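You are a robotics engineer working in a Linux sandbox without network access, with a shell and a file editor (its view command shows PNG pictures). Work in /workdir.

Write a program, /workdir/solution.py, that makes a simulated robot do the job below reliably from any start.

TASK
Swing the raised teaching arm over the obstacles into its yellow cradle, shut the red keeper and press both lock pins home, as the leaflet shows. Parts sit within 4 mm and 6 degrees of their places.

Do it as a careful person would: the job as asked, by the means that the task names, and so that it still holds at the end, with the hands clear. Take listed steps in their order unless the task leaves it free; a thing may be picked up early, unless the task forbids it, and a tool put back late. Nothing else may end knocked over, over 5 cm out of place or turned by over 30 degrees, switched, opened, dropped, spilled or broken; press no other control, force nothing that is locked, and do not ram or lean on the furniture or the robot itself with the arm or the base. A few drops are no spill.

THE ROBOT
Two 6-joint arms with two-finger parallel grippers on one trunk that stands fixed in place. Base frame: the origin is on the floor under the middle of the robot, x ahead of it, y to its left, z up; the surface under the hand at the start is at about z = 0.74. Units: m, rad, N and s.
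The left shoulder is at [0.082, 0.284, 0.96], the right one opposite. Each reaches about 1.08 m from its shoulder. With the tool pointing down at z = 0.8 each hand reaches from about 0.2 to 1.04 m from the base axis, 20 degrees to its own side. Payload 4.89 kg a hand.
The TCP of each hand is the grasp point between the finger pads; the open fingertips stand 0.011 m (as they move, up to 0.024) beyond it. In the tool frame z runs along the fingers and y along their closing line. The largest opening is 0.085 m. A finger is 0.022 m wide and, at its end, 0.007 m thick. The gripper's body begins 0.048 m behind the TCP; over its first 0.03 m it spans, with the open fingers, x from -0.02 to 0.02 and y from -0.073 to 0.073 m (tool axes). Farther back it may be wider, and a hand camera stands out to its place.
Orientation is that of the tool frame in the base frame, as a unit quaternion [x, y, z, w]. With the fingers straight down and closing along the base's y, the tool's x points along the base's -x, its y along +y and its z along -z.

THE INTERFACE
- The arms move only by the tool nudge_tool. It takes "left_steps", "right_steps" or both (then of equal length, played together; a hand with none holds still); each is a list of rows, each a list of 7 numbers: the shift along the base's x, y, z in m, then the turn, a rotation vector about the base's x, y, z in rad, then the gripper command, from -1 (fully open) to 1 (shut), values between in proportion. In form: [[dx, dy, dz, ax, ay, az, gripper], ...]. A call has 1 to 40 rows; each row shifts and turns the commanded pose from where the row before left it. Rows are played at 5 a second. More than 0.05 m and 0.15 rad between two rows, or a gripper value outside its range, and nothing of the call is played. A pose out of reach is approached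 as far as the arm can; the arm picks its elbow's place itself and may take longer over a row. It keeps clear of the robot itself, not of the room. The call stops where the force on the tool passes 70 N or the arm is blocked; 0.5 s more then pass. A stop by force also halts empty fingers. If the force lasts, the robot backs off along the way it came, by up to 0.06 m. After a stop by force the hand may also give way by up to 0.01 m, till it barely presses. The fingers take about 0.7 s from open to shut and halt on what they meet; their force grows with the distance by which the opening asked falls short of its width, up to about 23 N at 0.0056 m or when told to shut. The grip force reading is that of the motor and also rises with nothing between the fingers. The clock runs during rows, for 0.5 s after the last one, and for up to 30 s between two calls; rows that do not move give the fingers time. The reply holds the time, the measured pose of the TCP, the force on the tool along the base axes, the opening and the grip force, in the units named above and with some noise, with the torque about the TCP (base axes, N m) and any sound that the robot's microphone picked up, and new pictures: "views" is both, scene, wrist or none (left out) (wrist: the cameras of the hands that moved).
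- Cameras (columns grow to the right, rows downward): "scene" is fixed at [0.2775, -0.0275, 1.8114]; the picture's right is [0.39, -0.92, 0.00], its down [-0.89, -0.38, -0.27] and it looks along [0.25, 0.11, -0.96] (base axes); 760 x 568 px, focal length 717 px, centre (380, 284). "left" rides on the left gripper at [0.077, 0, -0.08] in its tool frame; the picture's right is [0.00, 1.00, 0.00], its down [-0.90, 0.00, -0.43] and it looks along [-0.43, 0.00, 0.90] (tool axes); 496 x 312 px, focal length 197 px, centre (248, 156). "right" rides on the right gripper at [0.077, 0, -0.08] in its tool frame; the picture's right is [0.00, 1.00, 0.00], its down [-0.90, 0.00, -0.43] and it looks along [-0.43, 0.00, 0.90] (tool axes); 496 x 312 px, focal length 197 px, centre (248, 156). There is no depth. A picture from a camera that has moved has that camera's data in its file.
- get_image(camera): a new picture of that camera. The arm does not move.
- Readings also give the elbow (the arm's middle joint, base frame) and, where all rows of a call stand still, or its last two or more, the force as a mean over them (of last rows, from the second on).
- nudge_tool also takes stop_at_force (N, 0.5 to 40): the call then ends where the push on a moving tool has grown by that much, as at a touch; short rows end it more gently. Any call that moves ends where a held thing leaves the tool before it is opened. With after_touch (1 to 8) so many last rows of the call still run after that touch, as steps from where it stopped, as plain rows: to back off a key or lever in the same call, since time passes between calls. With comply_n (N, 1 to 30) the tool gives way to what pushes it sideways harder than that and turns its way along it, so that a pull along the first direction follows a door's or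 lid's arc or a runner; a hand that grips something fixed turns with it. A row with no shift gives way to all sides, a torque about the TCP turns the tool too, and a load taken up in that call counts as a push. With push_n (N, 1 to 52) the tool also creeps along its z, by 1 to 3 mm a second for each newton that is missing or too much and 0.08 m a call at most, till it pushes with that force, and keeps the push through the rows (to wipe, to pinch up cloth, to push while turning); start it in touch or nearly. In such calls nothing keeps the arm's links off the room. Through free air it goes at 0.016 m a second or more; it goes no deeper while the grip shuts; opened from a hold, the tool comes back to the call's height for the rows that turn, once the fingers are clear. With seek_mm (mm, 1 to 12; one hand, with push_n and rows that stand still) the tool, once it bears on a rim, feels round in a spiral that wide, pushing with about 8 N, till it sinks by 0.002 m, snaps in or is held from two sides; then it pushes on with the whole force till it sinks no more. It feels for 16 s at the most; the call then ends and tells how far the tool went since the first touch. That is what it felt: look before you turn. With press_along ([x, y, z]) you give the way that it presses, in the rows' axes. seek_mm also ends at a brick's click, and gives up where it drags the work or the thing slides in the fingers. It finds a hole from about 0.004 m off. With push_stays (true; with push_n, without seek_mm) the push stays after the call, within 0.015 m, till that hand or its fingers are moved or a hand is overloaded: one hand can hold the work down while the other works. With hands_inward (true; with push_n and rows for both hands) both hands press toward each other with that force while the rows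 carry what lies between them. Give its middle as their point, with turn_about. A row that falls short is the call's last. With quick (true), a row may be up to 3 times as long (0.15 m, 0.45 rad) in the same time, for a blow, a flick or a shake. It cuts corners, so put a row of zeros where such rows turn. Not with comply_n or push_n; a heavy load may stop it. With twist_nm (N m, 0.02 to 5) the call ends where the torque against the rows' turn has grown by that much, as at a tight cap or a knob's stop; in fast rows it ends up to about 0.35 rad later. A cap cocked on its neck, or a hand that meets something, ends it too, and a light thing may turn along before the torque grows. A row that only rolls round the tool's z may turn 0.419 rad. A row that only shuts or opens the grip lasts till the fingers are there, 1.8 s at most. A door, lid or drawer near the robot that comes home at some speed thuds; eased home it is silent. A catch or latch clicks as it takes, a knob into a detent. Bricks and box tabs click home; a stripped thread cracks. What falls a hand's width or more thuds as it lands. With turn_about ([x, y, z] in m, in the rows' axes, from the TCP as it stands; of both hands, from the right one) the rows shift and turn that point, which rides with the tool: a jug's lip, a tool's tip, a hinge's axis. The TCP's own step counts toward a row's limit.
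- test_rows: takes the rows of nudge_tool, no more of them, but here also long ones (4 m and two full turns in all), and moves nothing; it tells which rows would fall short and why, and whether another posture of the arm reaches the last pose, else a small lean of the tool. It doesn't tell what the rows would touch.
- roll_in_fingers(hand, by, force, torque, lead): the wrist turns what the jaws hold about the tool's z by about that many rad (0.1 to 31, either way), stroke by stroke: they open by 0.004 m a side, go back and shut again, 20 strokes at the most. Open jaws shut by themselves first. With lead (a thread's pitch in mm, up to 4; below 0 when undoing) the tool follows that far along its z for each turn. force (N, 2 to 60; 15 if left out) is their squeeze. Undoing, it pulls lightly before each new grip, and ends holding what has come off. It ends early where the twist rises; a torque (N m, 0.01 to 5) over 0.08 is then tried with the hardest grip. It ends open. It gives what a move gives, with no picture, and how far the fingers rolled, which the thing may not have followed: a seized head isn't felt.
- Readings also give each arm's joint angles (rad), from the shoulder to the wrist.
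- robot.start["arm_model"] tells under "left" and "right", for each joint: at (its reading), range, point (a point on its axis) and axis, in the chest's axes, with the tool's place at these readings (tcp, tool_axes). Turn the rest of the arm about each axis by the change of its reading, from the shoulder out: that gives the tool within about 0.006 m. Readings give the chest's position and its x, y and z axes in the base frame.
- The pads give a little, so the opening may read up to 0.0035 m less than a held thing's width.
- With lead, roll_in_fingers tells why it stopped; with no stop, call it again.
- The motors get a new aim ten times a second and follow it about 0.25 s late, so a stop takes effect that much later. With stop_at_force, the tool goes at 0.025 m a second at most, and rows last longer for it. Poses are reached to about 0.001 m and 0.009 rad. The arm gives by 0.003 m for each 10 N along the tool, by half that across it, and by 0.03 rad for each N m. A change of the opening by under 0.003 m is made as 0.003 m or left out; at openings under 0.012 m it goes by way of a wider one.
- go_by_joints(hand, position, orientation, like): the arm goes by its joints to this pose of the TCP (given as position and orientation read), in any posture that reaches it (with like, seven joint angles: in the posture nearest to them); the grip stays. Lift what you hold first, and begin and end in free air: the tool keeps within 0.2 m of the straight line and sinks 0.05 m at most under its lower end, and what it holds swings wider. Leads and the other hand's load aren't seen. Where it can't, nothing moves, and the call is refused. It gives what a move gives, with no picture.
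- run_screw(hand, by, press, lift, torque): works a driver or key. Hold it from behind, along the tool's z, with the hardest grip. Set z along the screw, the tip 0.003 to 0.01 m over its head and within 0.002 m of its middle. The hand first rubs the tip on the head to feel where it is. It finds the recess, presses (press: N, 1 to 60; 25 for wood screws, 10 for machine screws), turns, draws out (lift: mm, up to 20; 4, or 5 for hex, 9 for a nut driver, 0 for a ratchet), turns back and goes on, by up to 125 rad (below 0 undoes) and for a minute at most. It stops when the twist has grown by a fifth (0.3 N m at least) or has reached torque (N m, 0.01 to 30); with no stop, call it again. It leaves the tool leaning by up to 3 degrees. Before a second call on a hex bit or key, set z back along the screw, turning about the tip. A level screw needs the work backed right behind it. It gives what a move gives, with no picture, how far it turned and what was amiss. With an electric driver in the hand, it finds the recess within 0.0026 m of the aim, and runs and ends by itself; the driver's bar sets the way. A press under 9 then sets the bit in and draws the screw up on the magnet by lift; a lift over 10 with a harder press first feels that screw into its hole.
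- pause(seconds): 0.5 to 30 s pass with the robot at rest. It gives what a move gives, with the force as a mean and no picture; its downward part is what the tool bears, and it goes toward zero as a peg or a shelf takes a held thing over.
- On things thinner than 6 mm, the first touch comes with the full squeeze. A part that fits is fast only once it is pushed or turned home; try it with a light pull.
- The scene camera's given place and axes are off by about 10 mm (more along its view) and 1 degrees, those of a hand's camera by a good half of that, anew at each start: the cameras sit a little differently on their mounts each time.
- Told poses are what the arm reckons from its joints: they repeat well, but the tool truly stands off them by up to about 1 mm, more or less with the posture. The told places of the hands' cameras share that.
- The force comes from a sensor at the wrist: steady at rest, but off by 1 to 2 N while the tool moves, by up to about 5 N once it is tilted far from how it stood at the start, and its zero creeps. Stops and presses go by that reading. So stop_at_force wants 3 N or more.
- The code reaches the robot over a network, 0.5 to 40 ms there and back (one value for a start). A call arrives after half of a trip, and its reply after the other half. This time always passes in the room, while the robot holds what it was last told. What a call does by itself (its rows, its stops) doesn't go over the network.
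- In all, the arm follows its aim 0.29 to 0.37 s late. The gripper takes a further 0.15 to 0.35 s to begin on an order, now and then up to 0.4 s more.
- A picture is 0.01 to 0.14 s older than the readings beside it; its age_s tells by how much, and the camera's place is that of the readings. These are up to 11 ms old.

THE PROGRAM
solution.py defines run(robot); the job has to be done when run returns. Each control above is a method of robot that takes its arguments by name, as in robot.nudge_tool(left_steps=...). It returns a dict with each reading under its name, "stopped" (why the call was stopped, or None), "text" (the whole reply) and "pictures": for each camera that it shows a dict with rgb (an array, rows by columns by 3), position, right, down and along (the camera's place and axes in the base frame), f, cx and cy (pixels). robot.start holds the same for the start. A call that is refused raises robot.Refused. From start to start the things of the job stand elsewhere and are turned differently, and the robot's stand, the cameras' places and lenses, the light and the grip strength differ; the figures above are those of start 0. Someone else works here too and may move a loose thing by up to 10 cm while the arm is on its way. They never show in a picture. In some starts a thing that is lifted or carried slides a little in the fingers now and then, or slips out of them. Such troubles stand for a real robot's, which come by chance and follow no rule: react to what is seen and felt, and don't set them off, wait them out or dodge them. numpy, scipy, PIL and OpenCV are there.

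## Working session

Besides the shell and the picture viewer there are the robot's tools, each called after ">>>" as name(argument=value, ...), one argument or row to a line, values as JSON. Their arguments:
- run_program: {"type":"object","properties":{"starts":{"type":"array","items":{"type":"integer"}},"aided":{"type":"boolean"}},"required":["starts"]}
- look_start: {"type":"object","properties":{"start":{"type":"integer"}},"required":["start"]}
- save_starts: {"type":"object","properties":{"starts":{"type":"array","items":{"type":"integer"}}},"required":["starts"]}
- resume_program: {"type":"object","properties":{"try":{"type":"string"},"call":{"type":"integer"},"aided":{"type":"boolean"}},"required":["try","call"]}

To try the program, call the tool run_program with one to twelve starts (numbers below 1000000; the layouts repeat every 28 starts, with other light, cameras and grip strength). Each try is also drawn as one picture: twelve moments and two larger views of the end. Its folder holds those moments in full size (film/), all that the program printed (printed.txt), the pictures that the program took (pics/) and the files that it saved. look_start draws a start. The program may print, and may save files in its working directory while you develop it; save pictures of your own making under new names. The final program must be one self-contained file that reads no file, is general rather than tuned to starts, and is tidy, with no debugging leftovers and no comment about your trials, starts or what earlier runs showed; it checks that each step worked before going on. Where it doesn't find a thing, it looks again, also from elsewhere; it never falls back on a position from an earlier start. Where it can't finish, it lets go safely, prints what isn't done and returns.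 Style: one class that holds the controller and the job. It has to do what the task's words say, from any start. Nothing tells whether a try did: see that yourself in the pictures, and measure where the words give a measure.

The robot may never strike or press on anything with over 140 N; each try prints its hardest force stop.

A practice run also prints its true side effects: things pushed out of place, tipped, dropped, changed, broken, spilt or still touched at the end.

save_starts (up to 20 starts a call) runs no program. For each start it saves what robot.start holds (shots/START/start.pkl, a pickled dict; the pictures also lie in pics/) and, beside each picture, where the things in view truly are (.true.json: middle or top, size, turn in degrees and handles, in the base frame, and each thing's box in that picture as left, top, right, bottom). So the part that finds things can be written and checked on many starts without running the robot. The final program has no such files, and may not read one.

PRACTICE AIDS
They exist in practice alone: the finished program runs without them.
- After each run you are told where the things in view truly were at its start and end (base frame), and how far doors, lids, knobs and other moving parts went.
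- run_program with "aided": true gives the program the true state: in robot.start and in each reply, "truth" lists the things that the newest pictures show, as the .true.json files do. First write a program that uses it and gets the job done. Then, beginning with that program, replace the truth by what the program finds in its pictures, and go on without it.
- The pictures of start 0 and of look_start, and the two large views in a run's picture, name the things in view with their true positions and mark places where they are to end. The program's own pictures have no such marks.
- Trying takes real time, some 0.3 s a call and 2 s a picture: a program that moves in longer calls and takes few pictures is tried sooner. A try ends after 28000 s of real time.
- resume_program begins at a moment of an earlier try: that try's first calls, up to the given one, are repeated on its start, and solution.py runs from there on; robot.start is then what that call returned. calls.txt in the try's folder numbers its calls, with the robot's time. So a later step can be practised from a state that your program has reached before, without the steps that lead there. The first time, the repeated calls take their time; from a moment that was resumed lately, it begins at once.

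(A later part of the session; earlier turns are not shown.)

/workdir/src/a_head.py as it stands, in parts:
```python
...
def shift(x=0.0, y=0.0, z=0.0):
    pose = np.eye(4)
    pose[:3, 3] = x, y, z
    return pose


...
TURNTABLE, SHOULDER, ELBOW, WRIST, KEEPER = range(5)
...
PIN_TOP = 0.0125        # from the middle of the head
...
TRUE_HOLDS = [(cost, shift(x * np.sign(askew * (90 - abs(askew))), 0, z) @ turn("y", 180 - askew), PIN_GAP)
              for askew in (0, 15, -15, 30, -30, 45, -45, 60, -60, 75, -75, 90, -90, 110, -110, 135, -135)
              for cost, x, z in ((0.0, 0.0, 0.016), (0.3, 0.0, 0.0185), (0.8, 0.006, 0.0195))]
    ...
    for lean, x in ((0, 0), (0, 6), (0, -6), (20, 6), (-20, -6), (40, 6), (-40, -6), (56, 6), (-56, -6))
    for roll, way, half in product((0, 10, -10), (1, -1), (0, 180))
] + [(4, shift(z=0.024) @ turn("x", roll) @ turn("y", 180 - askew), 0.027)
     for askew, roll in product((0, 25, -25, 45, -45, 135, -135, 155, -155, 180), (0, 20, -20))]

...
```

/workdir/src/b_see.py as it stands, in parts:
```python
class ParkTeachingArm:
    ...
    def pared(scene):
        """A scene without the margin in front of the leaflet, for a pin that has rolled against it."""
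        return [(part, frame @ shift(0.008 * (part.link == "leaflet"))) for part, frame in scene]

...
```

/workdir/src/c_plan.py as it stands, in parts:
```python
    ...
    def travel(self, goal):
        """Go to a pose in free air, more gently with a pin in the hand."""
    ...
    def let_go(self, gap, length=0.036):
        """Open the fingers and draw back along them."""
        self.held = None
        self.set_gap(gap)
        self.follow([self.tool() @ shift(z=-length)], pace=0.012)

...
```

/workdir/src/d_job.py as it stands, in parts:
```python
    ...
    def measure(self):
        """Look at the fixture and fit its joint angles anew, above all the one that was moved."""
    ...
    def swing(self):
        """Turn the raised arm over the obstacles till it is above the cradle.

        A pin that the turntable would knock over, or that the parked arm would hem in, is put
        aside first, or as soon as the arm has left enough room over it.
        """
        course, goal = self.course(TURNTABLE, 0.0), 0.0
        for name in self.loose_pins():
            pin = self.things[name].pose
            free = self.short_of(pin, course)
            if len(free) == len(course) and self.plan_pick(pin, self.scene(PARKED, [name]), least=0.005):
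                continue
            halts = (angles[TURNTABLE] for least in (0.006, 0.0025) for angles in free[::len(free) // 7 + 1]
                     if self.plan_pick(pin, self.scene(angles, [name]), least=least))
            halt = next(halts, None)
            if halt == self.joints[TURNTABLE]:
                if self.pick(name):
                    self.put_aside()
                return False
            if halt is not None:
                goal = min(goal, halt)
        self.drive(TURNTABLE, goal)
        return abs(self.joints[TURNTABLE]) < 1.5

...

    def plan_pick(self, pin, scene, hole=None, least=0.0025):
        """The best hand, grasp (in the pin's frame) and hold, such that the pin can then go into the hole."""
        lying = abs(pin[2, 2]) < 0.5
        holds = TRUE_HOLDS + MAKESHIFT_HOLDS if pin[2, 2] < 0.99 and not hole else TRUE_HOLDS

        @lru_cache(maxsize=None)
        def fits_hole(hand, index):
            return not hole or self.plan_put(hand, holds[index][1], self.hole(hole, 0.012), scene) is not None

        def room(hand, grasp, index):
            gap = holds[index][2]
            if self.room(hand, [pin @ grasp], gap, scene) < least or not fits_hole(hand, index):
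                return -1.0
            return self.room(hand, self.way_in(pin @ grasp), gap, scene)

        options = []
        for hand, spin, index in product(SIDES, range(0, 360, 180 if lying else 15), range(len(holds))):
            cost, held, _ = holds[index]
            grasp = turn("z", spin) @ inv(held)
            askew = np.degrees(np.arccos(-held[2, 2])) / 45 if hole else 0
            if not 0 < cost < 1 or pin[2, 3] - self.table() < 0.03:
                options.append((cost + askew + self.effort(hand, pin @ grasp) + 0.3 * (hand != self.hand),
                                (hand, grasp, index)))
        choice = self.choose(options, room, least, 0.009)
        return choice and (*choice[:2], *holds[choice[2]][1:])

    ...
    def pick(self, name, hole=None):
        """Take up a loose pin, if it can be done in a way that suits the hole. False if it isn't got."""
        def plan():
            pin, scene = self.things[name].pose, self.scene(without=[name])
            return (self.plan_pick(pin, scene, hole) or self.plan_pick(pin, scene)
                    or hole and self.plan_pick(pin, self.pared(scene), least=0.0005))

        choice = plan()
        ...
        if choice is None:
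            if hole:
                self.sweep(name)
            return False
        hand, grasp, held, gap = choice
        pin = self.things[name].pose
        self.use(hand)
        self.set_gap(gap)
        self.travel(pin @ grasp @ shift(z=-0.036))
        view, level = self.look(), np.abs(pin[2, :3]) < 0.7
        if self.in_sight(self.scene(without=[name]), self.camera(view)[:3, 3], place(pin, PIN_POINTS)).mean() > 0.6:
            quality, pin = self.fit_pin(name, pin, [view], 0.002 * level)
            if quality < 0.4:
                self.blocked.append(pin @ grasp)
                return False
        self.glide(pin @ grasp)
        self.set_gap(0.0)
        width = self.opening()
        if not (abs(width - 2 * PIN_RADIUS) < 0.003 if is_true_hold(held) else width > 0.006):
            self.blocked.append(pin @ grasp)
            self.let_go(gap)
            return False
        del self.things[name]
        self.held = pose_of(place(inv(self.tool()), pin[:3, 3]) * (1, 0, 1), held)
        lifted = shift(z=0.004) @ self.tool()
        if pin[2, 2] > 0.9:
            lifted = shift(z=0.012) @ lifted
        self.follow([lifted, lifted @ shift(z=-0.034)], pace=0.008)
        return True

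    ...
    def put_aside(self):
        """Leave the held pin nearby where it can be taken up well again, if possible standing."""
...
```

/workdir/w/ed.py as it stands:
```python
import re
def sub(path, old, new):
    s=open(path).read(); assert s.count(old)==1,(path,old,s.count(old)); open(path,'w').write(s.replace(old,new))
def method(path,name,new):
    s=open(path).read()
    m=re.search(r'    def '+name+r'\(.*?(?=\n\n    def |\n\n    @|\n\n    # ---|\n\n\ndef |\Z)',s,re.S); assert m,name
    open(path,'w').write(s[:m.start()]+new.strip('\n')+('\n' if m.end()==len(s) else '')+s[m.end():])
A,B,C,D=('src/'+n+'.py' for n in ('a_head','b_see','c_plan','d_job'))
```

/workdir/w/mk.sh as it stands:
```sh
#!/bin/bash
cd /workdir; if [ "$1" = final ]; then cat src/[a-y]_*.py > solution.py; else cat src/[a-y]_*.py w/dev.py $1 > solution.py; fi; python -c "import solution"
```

View /workdir/runs/026_start1025/film.png

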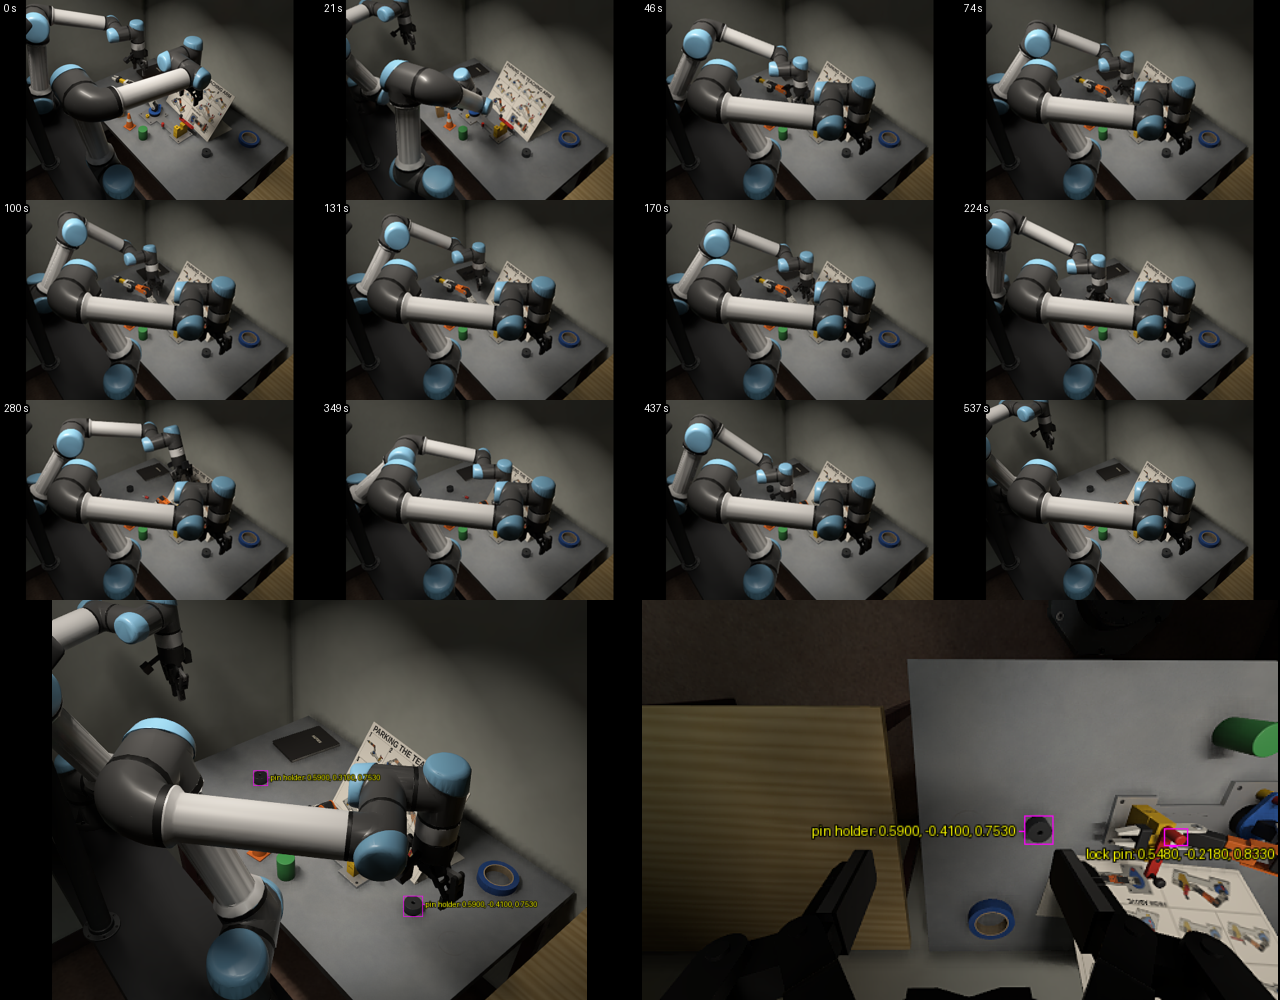

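```bash
cd /workdir && ls runs/026_start1025 runs/026_start1025/film; ls runs/026_start1025/pics | tail -12; cat runs/026_start1025/printed.txt
```

```text
runs/026_start1025:
calls.txt
film
film.png
pics
printed.txt
solution.py

runs/026_start1025/film:
00_0s.png
01_21s.png
02_46s.png
03_74s.png
04_100s.png
05_131s.png
06_170s.png
07_224s.png
08_280s.png
09_349s.png
10_437s.png
11_537s.png
300_left.json
300_left.png
303_left.json
303_left.png
307_left.json
307_left.png
316_left.json
316_left.png
339_left.json
339_left.png
342_left.json
342_left.png
Trying again, as the pin has slipped out of its grip.
Trying again, as the pin has slipped out of its grip.
The teaching arm is parked and locked.
```

```bash
cd /workdir && python - <<'EOF'
import cv2,glob,numpy as np
f=sorted(glob.glob('runs/026_start1025/pics/*.png')); print([x.split('/')[-1] for x in f[-10:]],len(f))
ims=[]
for x in f[-6:]:
    im=cv2.imread(x)[::-1,::-1].copy(); im=(255*(im/255)**0.7).astype(np.uint8); cv2.putText(im,x.split('/')[-1],(4,14),0,0.5,(0,255,0)); ims.append(im)
cv2.imwrite('w/a.png',np.vstack([np.hstack(ims[:3]),np.hstack(ims[3:])]))
EOF
```

```text
['268_left.png', '276_left.png', '294_left.png', '297_left.png', '300_left.png', '303_left.png', '307_left.png', '316_left.png', '339_left.png', '342_left.png'] 52
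```

View /workdir/w/a.png

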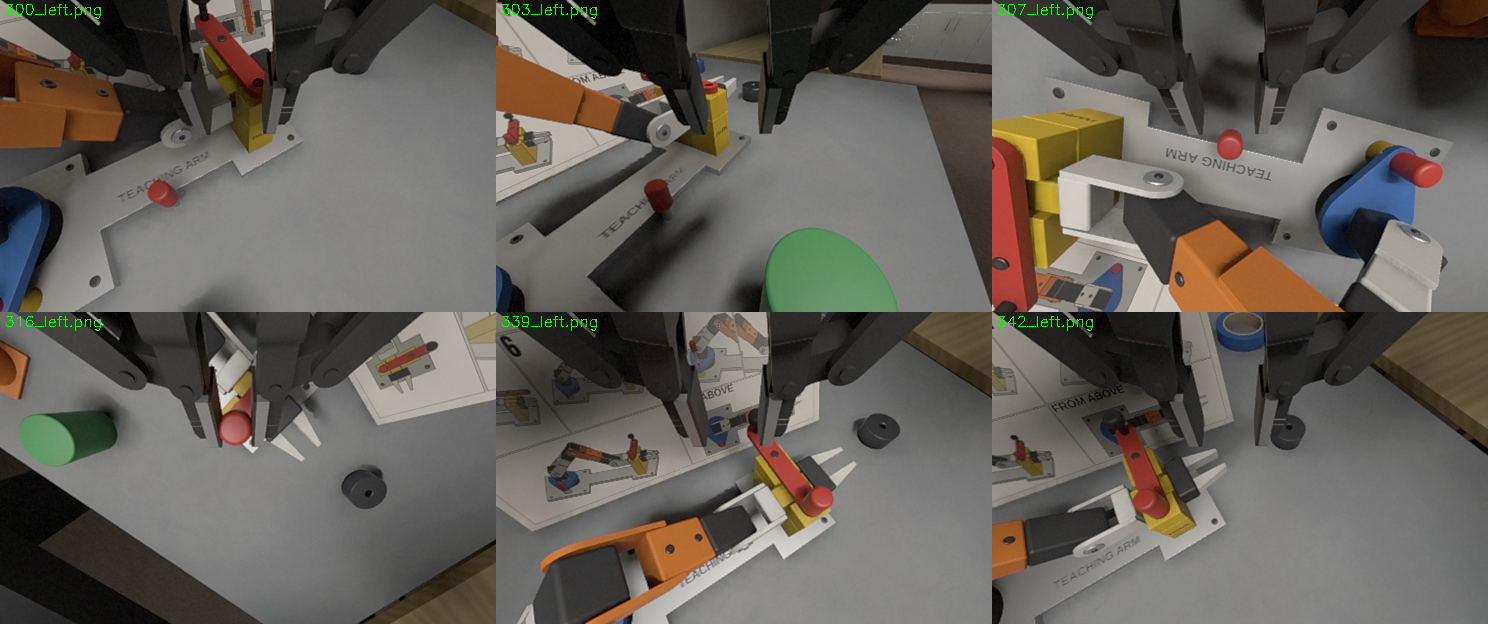

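```bash
cd /workdir && cp solution.py w/final_026.py && w/mk.sh && python - <<'EOF'
import cv2,glob,numpy as np
f=sorted(glob.glob('runs/026_start1025/pics/*.png')); print([x.split('/')[-1][:-4] for x in f])
EOF
```

```text
['000_left', '000_right', '000_scene', '003_left', '007_right', '012_right', '016_right', '020_right', '024_right', '028_right', '033_left', '037_left', '041_left', '045_left', '049_left', '053_left', '056_left', '062_left', '075_left', '078_left', '082_left', '086_left', '089_left', '094_left', '107_left', '110_left', '114_left', '118_left', '121_left', '126_left', '159_left', '162_left', '183_left', '186_left', '207_left', '210_left', '230_left', '233_left', '254_left', '257_left', '260_left', '263_left', '268_left', '276_left', '294_left', '297_left', '300_left', '303_left', '307_left', '316_left', '339_left', '342_left']
```

>>> run_program(
  starts=[1025],
  aided=true,
)

```text
start 1025: the program ran to its end; ended at 621 s after 337 calls; force stops 0; side effects: none; picture: runs/027_start1025/film.png
truly, at the start (base frame, m): lock pin middle [0.625, 0.063, 0.759], turned 168.0 degrees; lock pin middle [0.531, -0.116, 0.763], turned -85.0 degrees; teaching arm forearm middle [0.526, 0.13, 0.906], turned to 28.0 degrees (shut 0.0, open 28.0); teaching arm hand middle [0.489, 0.232, 0.909], turned to -42.0 degrees (shut 0.0, open -42.0); teaching arm upper link middle [0.557, 0.045, 0.869], turned to 16.0 degrees (shut 0.0, open 16.0); teaching arm turntable middle [0.574, 0.012, 0.786], turned to -160.0 degrees (shut 0.0, open -160.0); wooden pillar middle [0.4, 0.14, 0.782], turned -110.0 degrees; keeper bar middle [0.606, -0.22, 0.832], turned to 90.0 degrees (shut 0.0, open 90.0); marker cone middle [0.39, 0.02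, 0.792], turned -78.0 degrees; pin holder middle [0.59, 0.31, 0.753], turned -90.0 degrees; green cylinder middle [0.4, -0.1, 0.775], turned -90.0 degrees; pin holder middle [0.59, -0.41, 0.753], turned -90.0 degrees; leaflet middle [0.777, -0.157, 0.873], turned -97.0 degrees
truly, at the end (base frame, m): lock pin middle [0.548, -0.218, 0.833], turned 140.0 degrees; pin holder middle [0.59, 0.31, 0.753], turned -90.0 degrees; pin holder middle [0.59, -0.41, 0.753], turned -90.0 degrees
truly, parts that move: teaching arm forearm turns from 0 (shut) to 28 (open) degrees: 28 at the start, -1.4 to 28 on the way, -0.8 at the end; teaching arm hand turns from 0 (shut) to -42 (open) degrees: -42 at the start, -42.6 to 0.2 on the way, -0.3 at the end; teaching arm upper link turns from 0 (shut) to 16 (open) degrees: 16 at the start, 0.5 to 16 on the way, 0.5 at the end; teaching arm turntable turns from 0 (shut) to -160 (open) degrees: -160 at the start, -165.7 to 0.3 on the way, 0.3 at the end; keeper bar turns from 0 (shut) to 90 (open) degrees: 90 at the start, -0 to 90.5 on the way, 0 at the end
```

```bash
cd /workdir && grep -n ">>\|Trying\|parked" runs/027_start1025/log.txt | cut -c1-100 | tr '\n' ';'; echo; awk '/>> swing/{c++} c>=1' runs/027_start1025/log.txt | grep -v "fit_pin\|view\|shank_shows\|plan_pick None" | cut -c1-215 | head -60
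```

```text
1:>> survey;47:>> swing;50:>> pick loose pin 1;52:>> inspect loose pin 1;122:Trying again, as the pin has slipped out of its grip.;123:>> recover;126:>> search_pins;136:>> swing;139:>> pick loose pin 1;141:>> inspect loose pin 1;212:>> swing;215:>> pick loose pin 1;217:>> inspect loose pin 1;288:Trying again, as the pin has slipped out of its grip.;289:>> recover;292:>> search_pins;302:>> swing;306:>> pick loose pin 1;308:>> inspect loose pin 1;378:Trying again, as the pin has slipped out of its grip.;379:>> recover;382:>> search_pins;392:>> swing;396:>> pick loose pin 1;398:>> inspect loose pin 1;468:>> put_aside;475:>> swing;478:>> drive 0 0.0;495:>> measure;504:>> lower;505:>> drive 3 1.2;523:>> measure;531:>> lower;532:>> drive 2 0.0;549:>> measure;557:>> lower;558:>> drive 1 0.5960130895881557;574:>> measure;582:>> shut_keeper;583:>> drive 4 -2.5;600:>> measure;608:>> lock turntable;609:>> pick loose pin 1 turntable;611:>> inspect loose pin 1;681:>> insert turntable;701:>> press turntable;714:>> lock keeper;715:>> pick loose pin 0 keeper;717:>> inspect loose pin 0;735:>> insert keeper;755:>> press keeper;768:The teaching arm is parked and locked.;
>> swing
 * plan_pick ('left', [0.2, -0.76, 0.0, -165.0]) (0.6s)
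 * plan_pick ('left', [-0.51, 0.14, 0.0, 75.0]) (1.7s)
>> pick loose pin 1
 * plan_pick ('left', [-0.51, 0.14, 0.0, 75.0]) (1.9s)
>> inspect loose pin 1
   #39 75s l [75.3, -18.5, 117.7] lean [0.0, 0.0] yaw -0.0 F [-0.3, 0.2, 0.4] gap 85.1  [-160.0, 16.0, 28.0, -42.0, 90.0]
   #42 79s l [104.8, 90.3, 117.8] lean [-0.0, -0.0] yaw -30.0 F [0.1, 0.2, 0.7] gap 85.1  [-160.0, 16.0, 28.0, -42.0, 90.0]
 * fit_bystander other holder False [17.2, 299.5] (0.0s)
 * note_bystanders [('tape', None)] (0.2s)
 * spot_pin_heads [[51.2, 45.5, 25.4]] true [([54.8, 52.8, 18.7], 90), ([-39.2, -126.2, 22.7], 0)] (0.0s)
 * identify_pin True mid[54.6, 54.6, 18.6] axis[-0.18, -0.98, -0.08] true [([54.8, 52.8, 18.7], 90), ([-39.2, -126.2, 22.7], 0)] (0.8s)
 * plan_pick ('left', [-0.25, 0.09, 0.0, -107.54]) (1.3s)
   #45 84s l [104.8, 90.2, 117.8] lean [-0.0, -0.0] yaw -30.0 F [0.3, 0.5, 0.4] gap 21.8  [-160.0, 16.0, 28.0, -42.0, 90.0]
   #46 89s l [60.6, 77.1, 74.6] lean [-14.0, 5.0] yaw -108.0 F [-0.4, 0.5, 1.1] gap 21.8  [-160.0, 16.0, 28.0, -42.0, 90.0] ([-9.0, 2.0, 60.0], 90)
   #49 92s l [58.9, 69.8, 54.0] lean [-14.0, 5.0] yaw -108.0 F [-0.2, 0.3, 1.5] gap 21.8  [-160.0, 16.0, 28.0, -42.0, 90.0] ([-8.0, 1.0, 39.0], 90)
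   #50 93s l [57.3, 67.7, 43.9] lean [-15.0, 5.0] yaw -108.0 F [-0.2, 0.3, 1.1] gap 21.8  [-160.0, 16.0, 28.0, -42.0, 90.0] ([-8.0, 2.0, 28.0], 90)
   #51 94s l [57.2, 64.4, 40.3] lean [-14.0, 5.0] yaw -108.0 F [0.2, 0.5, 1.4] gap 21.8  [-160.0, 16.0, 28.0, -42.0, 90.0] ([-6.0, 1.0, 24.0], 90)
   #52 96s l [56.9, 64.6, 42.3] lean [-14.0, 5.0] yaw -108.0 F [-1.0, 0.7, 5.5] gap 15.9  [-160.0, 16.0, 28.0, -42.0, 90.0] ([-6.0, -0.0, 26.0], 90)
   #53 97s l [57.3, 67.7, 57.6] lean [-14.0, 5.0] yaw -108.0 F [-0.2, 0.2, 0.8] gap 0.0 stopped in row 3 (left hand): the held thing left the tool; the comman [-160.0, 16.0, 28.0, -42.0, 90.0] ([-5.0, 0.0, 42.0], 90
Trying again, as the pin has slipped out of its grip.
>> recover
   #54 99s l [57.3, 68.2, 97.7] lean [-14.0, 5.0] yaw -108.0 F [0.1, 0.4, 0.6] gap 0.0  [-160.0, 16.0, 28.0, -42.0, 90.0]
   #55 100s l [57.3, 68.2, 97.8] lean [-14.0, 5.0] yaw -108.0 F [-0.1, 0.5, 0.7] gap 30.0  [-160.0, 16.0, 28.0, -42.0, 90.0]
>> search_pins
   #56 105s l [60.2, 119.2, 249.6] lean [0.0, 0.0] yaw -0.0 F [0.3, 0.1, 0.0] gap 30.0  [-160.0, 16.0, 28.0, -42.0, 90.0]
 * spot_pin_heads [[-39.3, -126.7, 33.5], [47.4, 46.1, 33.5]] true [([52.8, 52.8, 18.7], 90), ([-39.2, -126.2, 22.7], 0)] (0.0s)
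   #59 109s l [-99.5, 119.9, 249.7] lean [-0.0, 0.0] yaw -0.0 F [0.1, 0.1, 0.0] gap 30.0  [-160.0, 16.0, 28.0, -42.0, 90.0]
 * spot_pin_heads [[-39.3, -126.0, 34.5], [47.4, 46.1, 33.5]] true [([52.8, 52.8, 18.7], 90), ([-39.2, -126.2, 22.7], 0)] (0.0s)
   #62 113s l [59.5, -119.3, 249.3] lean [-0.0, 0.0] yaw -0.0 F [0.1, 0.7, 0.4] gap 30.0  [-160.0, 16.0, 28.0, -42.0, 90.0]
 * spot_pin_heads [[-39.4, -125.9, 34.6], [49.4, 45.0, 28.9]] true [([52.8, 52.8, 18.7], 90), ([-39.2, -126.2, 22.7], 0)] (0.0s)
>> swing
 * plan_pick ('left', [0.2, -0.76, 0.0, -165.0]) (0.6s)
 * plan_pick ('left', [-0.51, 0.14, 0.0, 75.0]) (2.0s)
>> pick loose pin 1
 * plan_pick ('left', [-0.51, 0.14, 0.0, 75.0]) (2.1s)
>> inspect loose pin 1
   #65 122s l [74.8, -20.4, 119.3] lean [0.0, -0.0] yaw -0.0 F [0.1, -0.1, 0.0] gap 30.0  [-160.0, 16.0, 28.0, -42.0, 90.0]
   #68 125s l [103.6, 88.8, 118.8] lean [-0.0, 0.0] yaw -30.0 F [0.3, 0.1, 0.5] gap 30.0  [-160.0, 16.0, 28.0, -42.0, 90.0]
 * fit_bystander other holder False [17.2, 299.5] (0.0s)
 * note_bystanders [('tape', None)] (0.2s)
 * spot_pin_heads [[49.9, 45.3, 26.6]] true [([52.8, 52.8, 18.7], 90), ([-39.2, -126.2, 22.7], 0)] (0.0s)
 * identify_pin True mid[53.3, 54.5, 19.1] axis[-0.18, -0.98, -0.07] true [([52.8, 52.8, 18.7], 90), ([-39.2, -126.2, 22.7], 0)] (0.7s)
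 * plan_pick ('left', [-0.26, 0.09, 0.0, 72.43]) (1.3s)
   #71 130s l [103.7, 88.8, 118.8] lean [-0.0, 0.0] yaw -30.0 F [0.3, 0.2, 0.3] gap 21.8  [-160.0, 16.0, 28.0, -42.0, 90.0]
   #72 136s l [58.6, 78.0, 75.0] lean [-15.0, 6.0] yaw 72.0 F [0.0, 0.5, 1.4] gap 21.8  [-160.0, 16.0, 28.0, -42.0, 90.0] ([9.0, -3.0, 61.0], 90)
   #75 138s l [57.3, 71.3, 54.4] lean [-15.0, 6.0] yaw 72.0 F [0.3, 0.5, 1.2] gap 21.8  [-160.0, 16.0, 28.0, -42.0, 90.0] ([8.0, -2.0, 40.0], 90)
   #76 140s l [56.0, 68.2, 44.8] lean [-15.0, 5.0] yaw 72.0 F [0.3, 0.4, 1.5] gap 21.8  [-160.0, 16.0, 28.0, -42.0, 90.0] ([8.0, -2.0, 29.0], 90)
   #77 141s l [56.1, 66.0, 40.8] lean [-15.0, 5.0] yaw 73.0 F [0.3, 0.2, 1.1] gap 21.8  [-160.0, 16.0, 28.0, -42.0, 90.0] ([7.0, -1.0, 25.0], 90)
   #78 143s l [57.1, 66.6, 47.4] lean [-16.0, 5.0] yaw 73.0 F [0.0, 2.4, 14.8] gap 0.0  [-160.0, 16.0, 28.0, -42.0, 90.0] ([8.0, 0.0, 32.0], 89)
   #79 145s l [57.1, 66.7, 46.9] lean [-16.0, 5.0] yaw 73.0 F [0.1, 0.4, 0.8] gap 21.8  [-160.0, 16.0, 28.0, -42.1, 90.0] ([8.0, 0.0, 32.0], 90)
   #80 146s l [60.3, 76.2, 81.5] lean [-16.0, 5.0] yaw 73.0 F [0.0, -0.1, 0.6] gap 21.8  [-160.0, 16.0, 28.0, -42.1, 90.0] ([8.0, 1.0, 68.0], 90)
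>> swing
 * plan_pick ('left', [0.2, -0.76, 0.0, -165.0]) (0.7s)
 * plan_pick ('left', [-0.6, 0.2, 0.0, 72.52]) (1.4s)
>> pick loose pin 1
 * plan_pick ('left', [-0.6, 0.2, 0.0, 72.52]) (1.4s)
>> inspect loose pin 1
   #81 153s l [116.2, 67.4, 108.3] lean [-0.0, 0.0] yaw 90.0 F [0.1, -0.2, 0.8] gap 21.8  [-160.0, 16.0, 28.0, -42.1, 90.0]
   #82 155s l [116.2, 67.3, 108.3] lean [-0.0, 0.0] yaw 90.0 F [-0.2, -0.2, 0.3] gap 30.0  [-160.0, 16.0, 28.0, -42.1, 90.0]
```

```bash
cd /workdir && sed -n 215,482p runs/027_start1025/log.txt | grep -v "fit_pin\|view\|shank_shows\|bystander\|spot_pin" | cut -c1-200 | sed 's/, 16.0, 28.0, -42.[0-9], 90.0//' | head -80
```

```text
>> pick loose pin 1
 * plan_pick ('left', [-0.6, 0.2, 0.0, 72.52]) (1.4s)
>> inspect loose pin 1
   #81 153s l [116.2, 67.4, 108.3] lean [-0.0, 0.0] yaw 90.0 F [0.1, -0.2, 0.8] gap 21.8  [-160.0]
   #82 155s l [116.2, 67.3, 108.3] lean [-0.0, 0.0] yaw 90.0 F [-0.2, -0.2, 0.3] gap 30.0  [-160.0]
   #85 161s l [105.7, 86.2, 108.0] lean [-0.0, 0.0] yaw -30.0 F [0.1, -0.1, 0.3] gap 30.0  [-160.0]
 * identify_pin True mid[51.9, 51.2, 18.7] axis[-0.37, -0.93, -0.09] true [([51.8, 50.8, 18.7], 90), ([-39.2, -126.2, 22.7], 0)] (0.8s)
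 * plan_pick ('left', [-0.22, 0.13, 0.0, -118.5]) (1.2s)
   #88 166s l [105.8, 86.1, 108.1] lean [-0.0, 0.0] yaw -30.0 F [0.3, -0.1, 0.3] gap 21.8  [-160.0]
   #89 171s l [62.0, 71.7, 75.0] lean [-13.0, 7.0] yaw -118.0 F [0.1, 0.4, 1.2] gap 21.8  [-160.0] ([-8.0, 1.0, 60.0], 90)
   #92 174s l [58.8, 67.2, 54.3] lean [-13.0, 8.0] yaw -118.0 F [0.1, 0.8, 1.2] gap 21.8  [-160.0] ([-8.0, 2.0, 39.0], 90)
   #93 175s l [57.9, 64.1, 45.3] lean [-13.0, 8.0] yaw -118.0 F [-0.1, 0.8, 1.3] gap 21.8  [-160.0] ([-7.0, 1.0, 29.0], 90)
   #94 176s l [57.6, 63.8, 39.7] lean [-13.0, 7.0] yaw -119.0 F [0.4, 0.4, 1.0] gap 21.8  [-160.0] ([-8.0, 1.0, 24.0], 90)
   #95 178s l [57.4, 63.6, 40.2] lean [-13.0, 7.0] yaw -119.0 F [-0.4, 0.3, 2.4] gap 17.0  [-160.0] ([-8.0, -1.0, 24.0], 90)
   #96 179s l [58.5, 66.3, 58.5] lean [-12.0, 7.0] yaw -119.0 F [0.1, 0.5, 0.4] gap 0.0 stopped in row 4 (left hand): the held thing left the tool; the comman [-160.0] ([-9.0,
Trying again, as the pin has slipped out of its grip.
>> recover
   #97 181s l [58.2, 66.6, 98.6] lean [-12.0, 7.0] yaw -119.0 F [0.2, -0.1, 0.6] gap 0.0  [-160.0]
   #98 182s l [58.2, 66.6, 98.8] lean [-12.0, 7.0] yaw -119.0 F [0.2, 0.2, 0.5] gap 30.0  [-160.0]
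>> search_pins
   #99 188s l [60.2, 120.3, 249.1] lean [0.0, 0.0] yaw -0.0 F [0.1, 0.1, -0.3] gap 30.0  [-160.0]
   #102 192s l [-99.8, 120.3, 250.0] lean [0.0, 0.0] yaw 0.0 F [0.3, 0.1, -0.3] gap 30.0  [-160.0]
   #105 196s l [59.3, -119.6, 249.7] lean [0.0, -0.0] yaw -0.0 F [0.2, 0.1, 0.3] gap 30.0  [-160.0]
>> swing
 * plan_pick ('left', [0.2, -0.76, 0.0, -165.0]) (0.7s)
 * plan_pick None (2.3s)
 * plan_pick ('left', [-0.51, 0.14, 0.0, -105.0]) (2.4s)
>> pick loose pin 1
 * plan_pick ('left', [-0.51, 0.14, 0.0, -105.0]) (2.4s)
>> inspect loose pin 1
   #108 208s l [99.2, 86.7, 119.1] lean [-0.0, 0.0] yaw -30.0 F [-0.3, -0.3, 0.3] gap 30.0  [-160.0]
   #111 213s l [99.1, -0.2, 119.0] lean [0.0, 0.0] yaw 30.0 F [-0.5, -0.2, 0.2] gap 30.0  [-160.0]
 * identify_pin True mid[51.4, 49.8, 18.6] axis[-0.52, -0.86, -0.03] true [([50.8, 48.8, 18.7], 90), ([-39.2, -126.2, 22.7], 0)] (0.7s)
 * plan_pick ('left', [-0.3, 0.13, 0.0, -114.05]) (1.2s)
   #114 218s l [99.2, -0.1, 118.8] lean [-0.0, 0.0] yaw 30.0 F [-0.3, -0.1, 0.3] gap 21.8  [-160.0]
   #115 224s l [63.6, 73.4, 72.7] lean [-17.0, 7.0] yaw -114.0 F [-0.4, -0.1, 1.9] gap 21.8  [-160.0] ([-9.0, -2.0, 60.0], 90)
   #118 227s l [61.0, 66.6, 53.0] lean [-17.0, 7.0] yaw -114.0 F [0.1, 0.7, 1.4] gap 21.8  [-160.0] ([-8.0, -2.0, 39.0], 90)
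   #119 228s l [60.1, 64.1, 44.9] lean [-17.0, 8.0] yaw -114.0 F [0.3, 0.4, 1.3] gap 21.8  [-160.0] ([-9.0, -2.0, 30.0], 90)
   #120 230s l [59.0, 62.1, 39.0] lean [-17.0, 7.0] yaw -114.0 F [0.1, 0.6, 1.6] gap 21.8  [-160.0] ([-8.0, -2.0, 24.0], 90)
   #121 232s l [59.0, 62.1, 39.2] lean [-17.0, 7.0] yaw -114.0 F [0.2, 0.4, 1.7] gap 17.0  [-160.0] ([-9.0, -1.0, 25.0], 90)
   #122 233s l [61.1, 66.7, 56.8] lean [-17.0, 7.0] yaw -114.0 F [-0.2, 0.4, 0.9] gap 0.0 stopped in row 4 (left hand): the held thing left the tool; the comman [-160.0, 16.0, 27.9, -42.1, 90.0] ([-9.
Trying again, as the pin has slipped out of its grip.
>> recover
   #123 234s l [60.9, 66.9, 96.9] lean [-17.0, 7.0] yaw -114.0 F [0.1, 0.2, 0.7] gap 0.0  [-160.0, 16.0, 27.9, -42.1, 90.0]
   #124 236s l [60.9, 66.9, 96.9] lean [-17.0, 7.0] yaw -114.0 F [0.3, 0.1, 1.0] gap 30.0  [-160.0, 16.0, 27.9, -42.1, 90.0]
>> search_pins
   #125 241s l [58.8, 119.3, 250.3] lean [0.0, -0.0] yaw -0.0 F [0.1, -0.2, -0.1] gap 30.0  [-160.0, 16.0, 27.9, -42.1, 90.0]
   #128 245s l [-99.2, 120.4, 250.3] lean [-0.0, 0.0] yaw -0.0 F [0.3, -0.4, -0.1] gap 30.0  [-160.0, 16.0, 27.9, -42.1, 90.0]
   #131 249s l [59.1, -119.3, 249.7] lean [-0.0, -0.0] yaw 0.0 F [-0.1, 0.2, -0.1] gap 30.0  [-160.0, 16.0, 27.9, -42.1, 90.0]
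>> swing
 * plan_pick ('left', [0.2, -0.76, 0.0, -165.0]) (0.7s)
 * plan_pick None (2.2s)
 * plan_pick ('left', [-0.51, 0.14, 0.0, -105.0]) (2.2s)
>> pick loose pin 1
 * plan_pick ('left', [-0.51, 0.14, 0.0, -105.0]) (2.2s)
>> inspect loose pin 1
   #134 260s l [72.8, -23.6, 117.9] lean [0.0, 0.0] yaw -0.0 F [-0.1, -0.5, 0.0] gap 30.0  [-160.0, 16.0, 27.9, -42.1, 90.0]
   #137 264s l [101.8, 85.3, 117.5] lean [0.0, -0.0] yaw -30.0 F [-0.5, -0.1, 0.4] gap 30.0  [-160.0, 16.0, 27.9, -42.1, 90.0]
 * identify_pin True mid[51.4, 45.5, 20.1] axis[-0.47, -0.87, 0.17] true [([51.8, 46.8, 18.7], 90), ([-39.2, -126.2, 22.7], 0)] (0.8s)
 * plan_pick ('left', [-0.15, 0.08, 0.0, -111.35]) (1.0s)
   #140 268s l [101.8, 85.3, 117.5] lean [0.0, 0.0] yaw -30.0 F [-0.2, -0.2, 0.0] gap 21.8  [-160.0, 16.0, 27.9, -42.1, 90.0]
   #141 273s l [64.6, 72.4, 71.1] lean [-9.0, 5.0] yaw -111.0 F [-0.2, -0.1, 0.4] gap 21.8  [-160.0, 16.0, 27.9, -42.1, 90.0] ([-19.0, -1.0, 57.0], 90)
   #144 276s l [63.8, 70.4, 49.7] lean [-9.0, 5.0] yaw -111.0 F [-0.1, 0.2, 0.7] gap 21.8  [-160.0, 16.0, 27.9, -42.1, 90.0] ([-21.0, -2.0, 35.0], 90)
   #145 277s l [63.8, 68.6, 41.1] lean [-9.0, 5.0] yaw -111.0 F [0.2, 0.3, 1.0] gap 21.8  [-160.0, 16.0, 27.9, -42.1, 90.0] ([-20.0, -3.0, 26.0], 90)
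   #146 279s l [62.9, 68.1, 34.7] lean [-9.0, 5.0] yaw -112.0 F [0.2, 0.3, 1.1] gap 21.8  [-160.0, 16.0, 27.9, -42.1, 90.0] ([-21.0, -2.0, 20.0], 90)
   #147 281s l [62.9, 68.2, 34.7] lean [-9.0, 5.0] yaw -112.0 F [0.3, 0.2, 0.8] gap 7.8  [-160.0, 16.0, 27.9, -42.1, 90.0] ([-21.0, 0.0, 20.0], 90)
   #148 282s l [66.0, 72.6, 72.7] lean [-9.0, 5.0] yaw -112.0 F [-0.1, 0.3, 0.2] gap 8.1  [-165.7, 15.9, 27.9, -42.1, 90.0] ([-19.0, -1.0, 33.0], 124)
>> put_aside
 * plan_pick ('left', [0.68, 0.39, 0.0, -60.0]) (0.1s)
   #149 289s l [40.6, 174.7, 53.3] lean [0.0, 0.0] yaw -53.0 F [-1.3, 0.4, 3.5] gap 8.1  [-165.7, 15.9, 27.9, -42.1, 90.0] ([-18.0, -1.0, 33.0], 134)
   #150 291s l [40.6, 174.9, 53.0] lean [0.0, 0.0] yaw -53.0 F [0.0, 0.3, 0.6] gap 8.1 stopped in row 4 (left hand): the force on the tool changed by as much [-165.7, 15.9, 27.9, -42.1, 90.0] ([-18.0,
   #151 292s l [40.6, 174.8, 53.0] lean [0.0, 0.0] yaw -53.0 F [0.1, -0.3, 0.1] gap 8.1  [-165.7, 15.9, 27.9, -42.1, 90.0] ([-18.0, -1.0, 32.0], 133)
   #152 293s l [40.6, 174.8, 53.1] lean [0.0, 0.0] yaw -53.0 F [-0.1, -0.2, 0.3] gap 29.6  [-165.7, 15.9, 27.9, -42.1, 90.0] ([-7.0, -1.0, 44.0], 90)
   #153 295s l [40.5, 175.1, 89.4] lean [0.0, 0.0] yaw -53.0 F [0.0, 0.3, -0.2] gap 29.6  [-165.7, 15.9, 27.9, -42.1, 90.0]
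>> swing
 * plan_pick ('left', [0.2, -0.76, 0.0, -165.0]) (0.7s)
 * plan_pick ('left', [0.0, 0.0, 0.0, -59.72]) (0.3s)
>> drive 0 0.0
   #154 297s l [40.4, 175.1, 89.3] lean [0.0, 0.0] yaw -53.0 F [0.1, 0.1, 0.0] gap 54.8  [-165.7, 15.9, 27.9, -42.1, 90.0]
   #155 300s l [-43.4, 119.6, 212.5] lean [2.0, 0.0] yaw -70.0 F [0.0, 0.1, 0.5] gap 54.8  [-165.7, 15.9, 27.9, -42.1, 90.0]
```

```bash
cd /workdir && python - <<'EOF'
exec(open('w/ed.py').read())
sub(A,'''    for roll, way, half in product((0, 10, -10), (1, -1), (0, 180))
]''','''    for roll, way, half in product((0, 10, -10), (1, -1), (0, 180))
    if along < PIN_TOP or abs(lean) < 30 and x * (90 - half) > 0    # on the shank, the pads must clear the head
]''')
sub(D,'''    def plan_pick(self, pin, scene, hole=None, least=0.0025):''','''    def plan_pick(self, pin, scene, hole=None, least=0.0025, anyhow=False):''')
sub(D,'''if pin[2, 2] < 0.99 and not hole else TRUE_HOLDS''','''if anyhow and pin[2, 2] < 0.99 else TRUE_HOLDS''')
sub(D,'''            return (self.plan_pick(pin, scene, hole) or self.plan_pick(pin, scene)
                    or hole and self.plan_pick(pin, self.pared(scene), least=0.0005))
''','''            return self.plan_pick(pin, scene, hole) or hole and (
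                self.plan_pick(pin, scene, anyhow=True)
                or self.plan_pick(pin, self.pared(scene), least=0.0005, anyhow=True))
''')
sub(D,'''        self.travel(pin @ grasp @ shift(z=-0.036))
        view, level''','''        self.travel(pin @ grasp @ shift(z=-0.036))
        self.blocked.append(pin @ grasp)
        view, level''')
sub(D,'''            if quality < 0.4:
                self.blocked.append(pin @ grasp)
                return False
''','''            if quality < 0.4:
                return False
''')
sub(D,'''            self.blocked.append(pin @ grasp)
            self.let_go(gap)
''','''            self.let_go(gap)
''')
sub(D,'''                if self.pick(name):
                    self.put_aside()
                return False
''','''                self.unmeasured = TURNTABLE
                if self.pick(name):
                    self.put_aside()
                self.measure()
                return False
''')
EOF
awk 'length>120' src/*.py; grep -n "blocked" src/*.py; sed -n 80,199p src/c_plan.py
```

```text
src/b_see.py:20:        self.blocked = []       # tool poses that were tried in vain
src/c_plan.py:24:        in_vain = sum(norm(step_between(pose, other) * (40, 40, 40, 3, 3, 3)) < 1 for other in self.blocked)
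src/c_plan.py:93:            self.blocked.append(goal)
src/c_plan.py:120:            self.blocked.append(poses[-1])
src/c_plan.py:130:            self.blocked.append(goal)
src/c_plan.py:138:                self.blocked.append(goal)
src/d_job.py:269:        self.blocked.append(pin @ grasp)
src/d_job.py:336:        self.blocked.append(pose)

        def legs(height):
            ends = np.array([attitude(start), attitude(goal)])
            ends[:, 2] = np.maximum(ends[:, 2], height)
            count = int(norm((ends[1] - ends[0]) * (50, 50, 50, 8, 8, 8, 0.14))) + 2
            across = [from_attitude(numbers) for numbers in np.linspace(*ends, count)]
            return between(start, across[0], 0.02), across[1:], between(across[-1], goal, 0.02)

        at_ends = min(room([start]), room([goal]), 0.012)
        heights = np.arange(min(start[2, 3], goal[2, 3]), self.table() + 0.42, 0.025)
        way = self.choose([(height, legs(height)) for height in heights],
                          lambda up, across, down: min(room(across), room(up, down) - at_ends + 0.02), 0.01, 0.019)
        if way is None:
            self.blocked.append(goal)
            raise InterruptedError("there is no free way")
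        return way

    # ------------------------------------------------------------ moving

    def follow(self, poses, pace=0.04, loaded=False, **guard):
        """Move the working hand through poses. Returns whether a guard ended the move.

        The rows continue from the commanded pose. In free air that is the measured one; a loaded
        arm gives way, so then it is kept track of.
        """
        rows, aim = [], self.aim[self.hand]
        for pose in poses:
            step = step_between(aim, pose)
            count = int(max(norm(step[:3]) / pace, norm(step[3:]) / 0.14)) + 1
            rows += [[*(step / count).round(7).tolist(), 1 - 2 * self.gap[self.hand] / OPEN]] * count
            aim = pose
        for first in range(0, len(rows), 40):
            self.readings = self.robot.nudge_tool(**{self.hand + "_steps": rows[first:first + 40]}, **guard)
            if self.readings["stopped"]:
                break
        stopped = self.readings["stopped"]
        self.aim[self.hand] = aim if loaded and not stopped else self.tool()
        if self.held is not None and self.opening() < 0.004:
            raise InterruptedError("the pin has slipped out of its grip")
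        if stopped and not guard:
            self.blocked.append(poses[-1])
            raise InterruptedError(f"a move was stopped: {stopped}")
        return bool(stopped)

    def travel(self, goal):
        """Go to a pose in free air, more gently with a pin in the hand."""
        if apart(self.aim[self.hand], goal) > 0.002:
            poses = [pose for leg in self.route(goal) for pose in leg[1:-1:2] + leg[-1:] * 2]
            self.follow(poses, pace=0.045 if self.held is None else 0.022)
        if apart(self.tool(), goal) > 0.006:
            self.blocked.append(goal)
            raise InterruptedError("the hand fell short of its goal")

    def glide(self, goal):
        """Go a short straight way slowly, in legs that each correct the one before; stop at a touch."""
        for share, pace in ((0.6, 0.005), (0.65, 0.0025), (1.0, 0.0015)):
            aim = self.aim[self.hand]
            if self.follow([displaced(goal, (1 - share) * step_between(goal, aim))], pace, stop_at_force=7):
                self.blocked.append(goal)
                raise InterruptedError("the hand met something on its way")

    def set_gap(self, gap):
        if gap != self.gap[self.hand]:
            self.gap[self.hand] = gap
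            self.follow([self.aim[self.hand]] * 2, loaded=True)

    def let_go(self, gap, length=0.036):
        """Open the fingers and draw back along them."""
        self.held = None
        self.set_gap(gap)
        self.follow([self.tool() @ shift(z=-length)], pace=0.012)

    def release(self):
        """Let go of whatever the fingers are shut on or stand round."""
        self.let_go(self.gap[self.hand] or min(self.opening() + 0.02, OPEN))

    def waiting_place(self, hand):
        side, centre = SIDES[hand], self.plate[hand][1, 3] - 0.08
        return pose_of((0.4, side * min(max(side * centre + 0.5, 0.3), 0.65), TABLE + 0.36), DOWN)

    def use(self, hand):
        if hand != self.hand:
            self.travel(self.waiting_place(self.hand))
            self.hand = hand

    def look_at(self, target, hands=tuple(SIDES), depth=0.09):
        """Two close pictures of a point, from different directions."""
        scene, views = self.scene(), []
        cover = self.scene(without=[name for name in self.things if "pin" in name])
        around = target + np.vstack([disc(0, 0, 0.006, (0, 0.004), 4), disc(0, 0, 0.018, (0,), 6)])

        def sight(pose):
            return unit(target - place(pose, NOMINAL_MOUNT[:3, 3]))

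        def cost(hand, pose):
            alike = sum(max(0.65 - norm(sight(pose) - sight(view.tool)), 0) for view in views)
            turned = norm(step_between(self.aim[hand], pose)[3:])
            return self.effort(hand, pose) + (hand != self.hand) + 0.6 * turned + 8 * alike

        def outlook(hand, pose):
            """The share of the target's surroundings that shows from a pose, if that is free."""
            shown = self.in_sight(cover, place(pose, NOMINAL_MOUNT[:3, 3]), around).mean()
            return shown * (shown > 0 and self.room(hand, [pose, shift(z=0.05) @ pose], self.gap[hand], scene) > 0.016)

        poses = [(12 * further, shift(*target) @ turn("z", yaw) @ turn("y", lean) @ DOWN
                  @ shift(-0.025, aside, -depth - further))
                 for yaw, lean, aside, further in product(range(-150, 151, 30), (0, -25), (-0.065, 0, 0.065),
                                                          (0, 0.04, 0.08, 0.13))]
        for _ in range(2):
            choice = self.choose([(extra + cost(hand, pose), (hand, pose)) for hand in hands for extra, pose in poses],
                                 outlook, 0.1, 1.0)
            if choice is None:
                raise InterruptedError("there is no place to look from")
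            hands = choice[:1]
            self.use(choice[0])
            self.travel(choice[1])
            self.set_gap(max(self.gap[self.hand], PIN_GAP))
            views.append(self.look())
        self.note_bystanders(views)
        return views
```

```bash
cd /workdir && python - <<'EOF'
exec(open('w/ed.py').read())
sub(B,"# tool poses that were tried in vain","# tool poses that had better not be tried again")
EOF
w/mk.sh; cat w/log.py | cut -c1-200
```

```text
import sys,re,glob
for d in sys.argv[1:]:
  for f in sorted(glob.glob(f'/workdir/runs/{d}*/log.txt')):
    out=[]
    for l in open(f):
        l=l.rstrip()
        if l.startswith('>>'):
            w=l[3:].split()
            if w[0]=='drive': out.append('D'+w[1])
            elif w[0] in('pick','insert','press','put_aside','sweep','search_pins','recover','survey'): out.append(w[0])
        elif m:=re.match(r' \* fit_fixture q([\d.]+)',l):
            if float(m[1])<0.62: out.append('q'+m[1])
        elif m:=re.match(r' \* fit_pin (.*) q([\d.]+).*moved(\[.*\])',l):
            if float(m[2])<0.7 and 'loose' not in m[1] or (m[1]=='held' and max(map(abs,eval(m[3])))>0.7): out.append(f'<{m[1]} {m[2]} {m[3]}>')
        elif m:=re.match(r' \* check_held (.*) askew (\S+)',l):
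            h=eval(m[1])
            if abs(h[0])>1 or abs(h[2]-16)>1.2 or abs(int(m[2])): out.append(f'<held {h[0]},{h[2]},{m[2]}>')
        elif m:=re.match(r' \* depth_in (\S+)',l):
            if out[-1]!='d'+m[1] and float(m[1])>-5.5: out.append('d'+m[1])
        elif l.startswith('   #'):
            if 'heard' in l: out.append('!'+l.split('heard:')[1].strip()[:20]+l.split()[0])
            if 'stopped' in l and 'changed by' not in l: out.append('STOP'+l.split()[0]+l.split('hand)')[-1][:40])
        elif l.strip() and not l.startswith((' *','   view')): out.append('|'+l.strip()[:150])
    t=' '.join(out).replace('Trying again, as ','').replace('The teaching arm is parked and locked.','DONE')
    t=re.sub(r'( .{4,120}?)\1{2,}',lambda m:f' ({m[1].strip()})x{len(m[0])//len(m[1])}',t)
    print(f.split('/')[-2],t)
```

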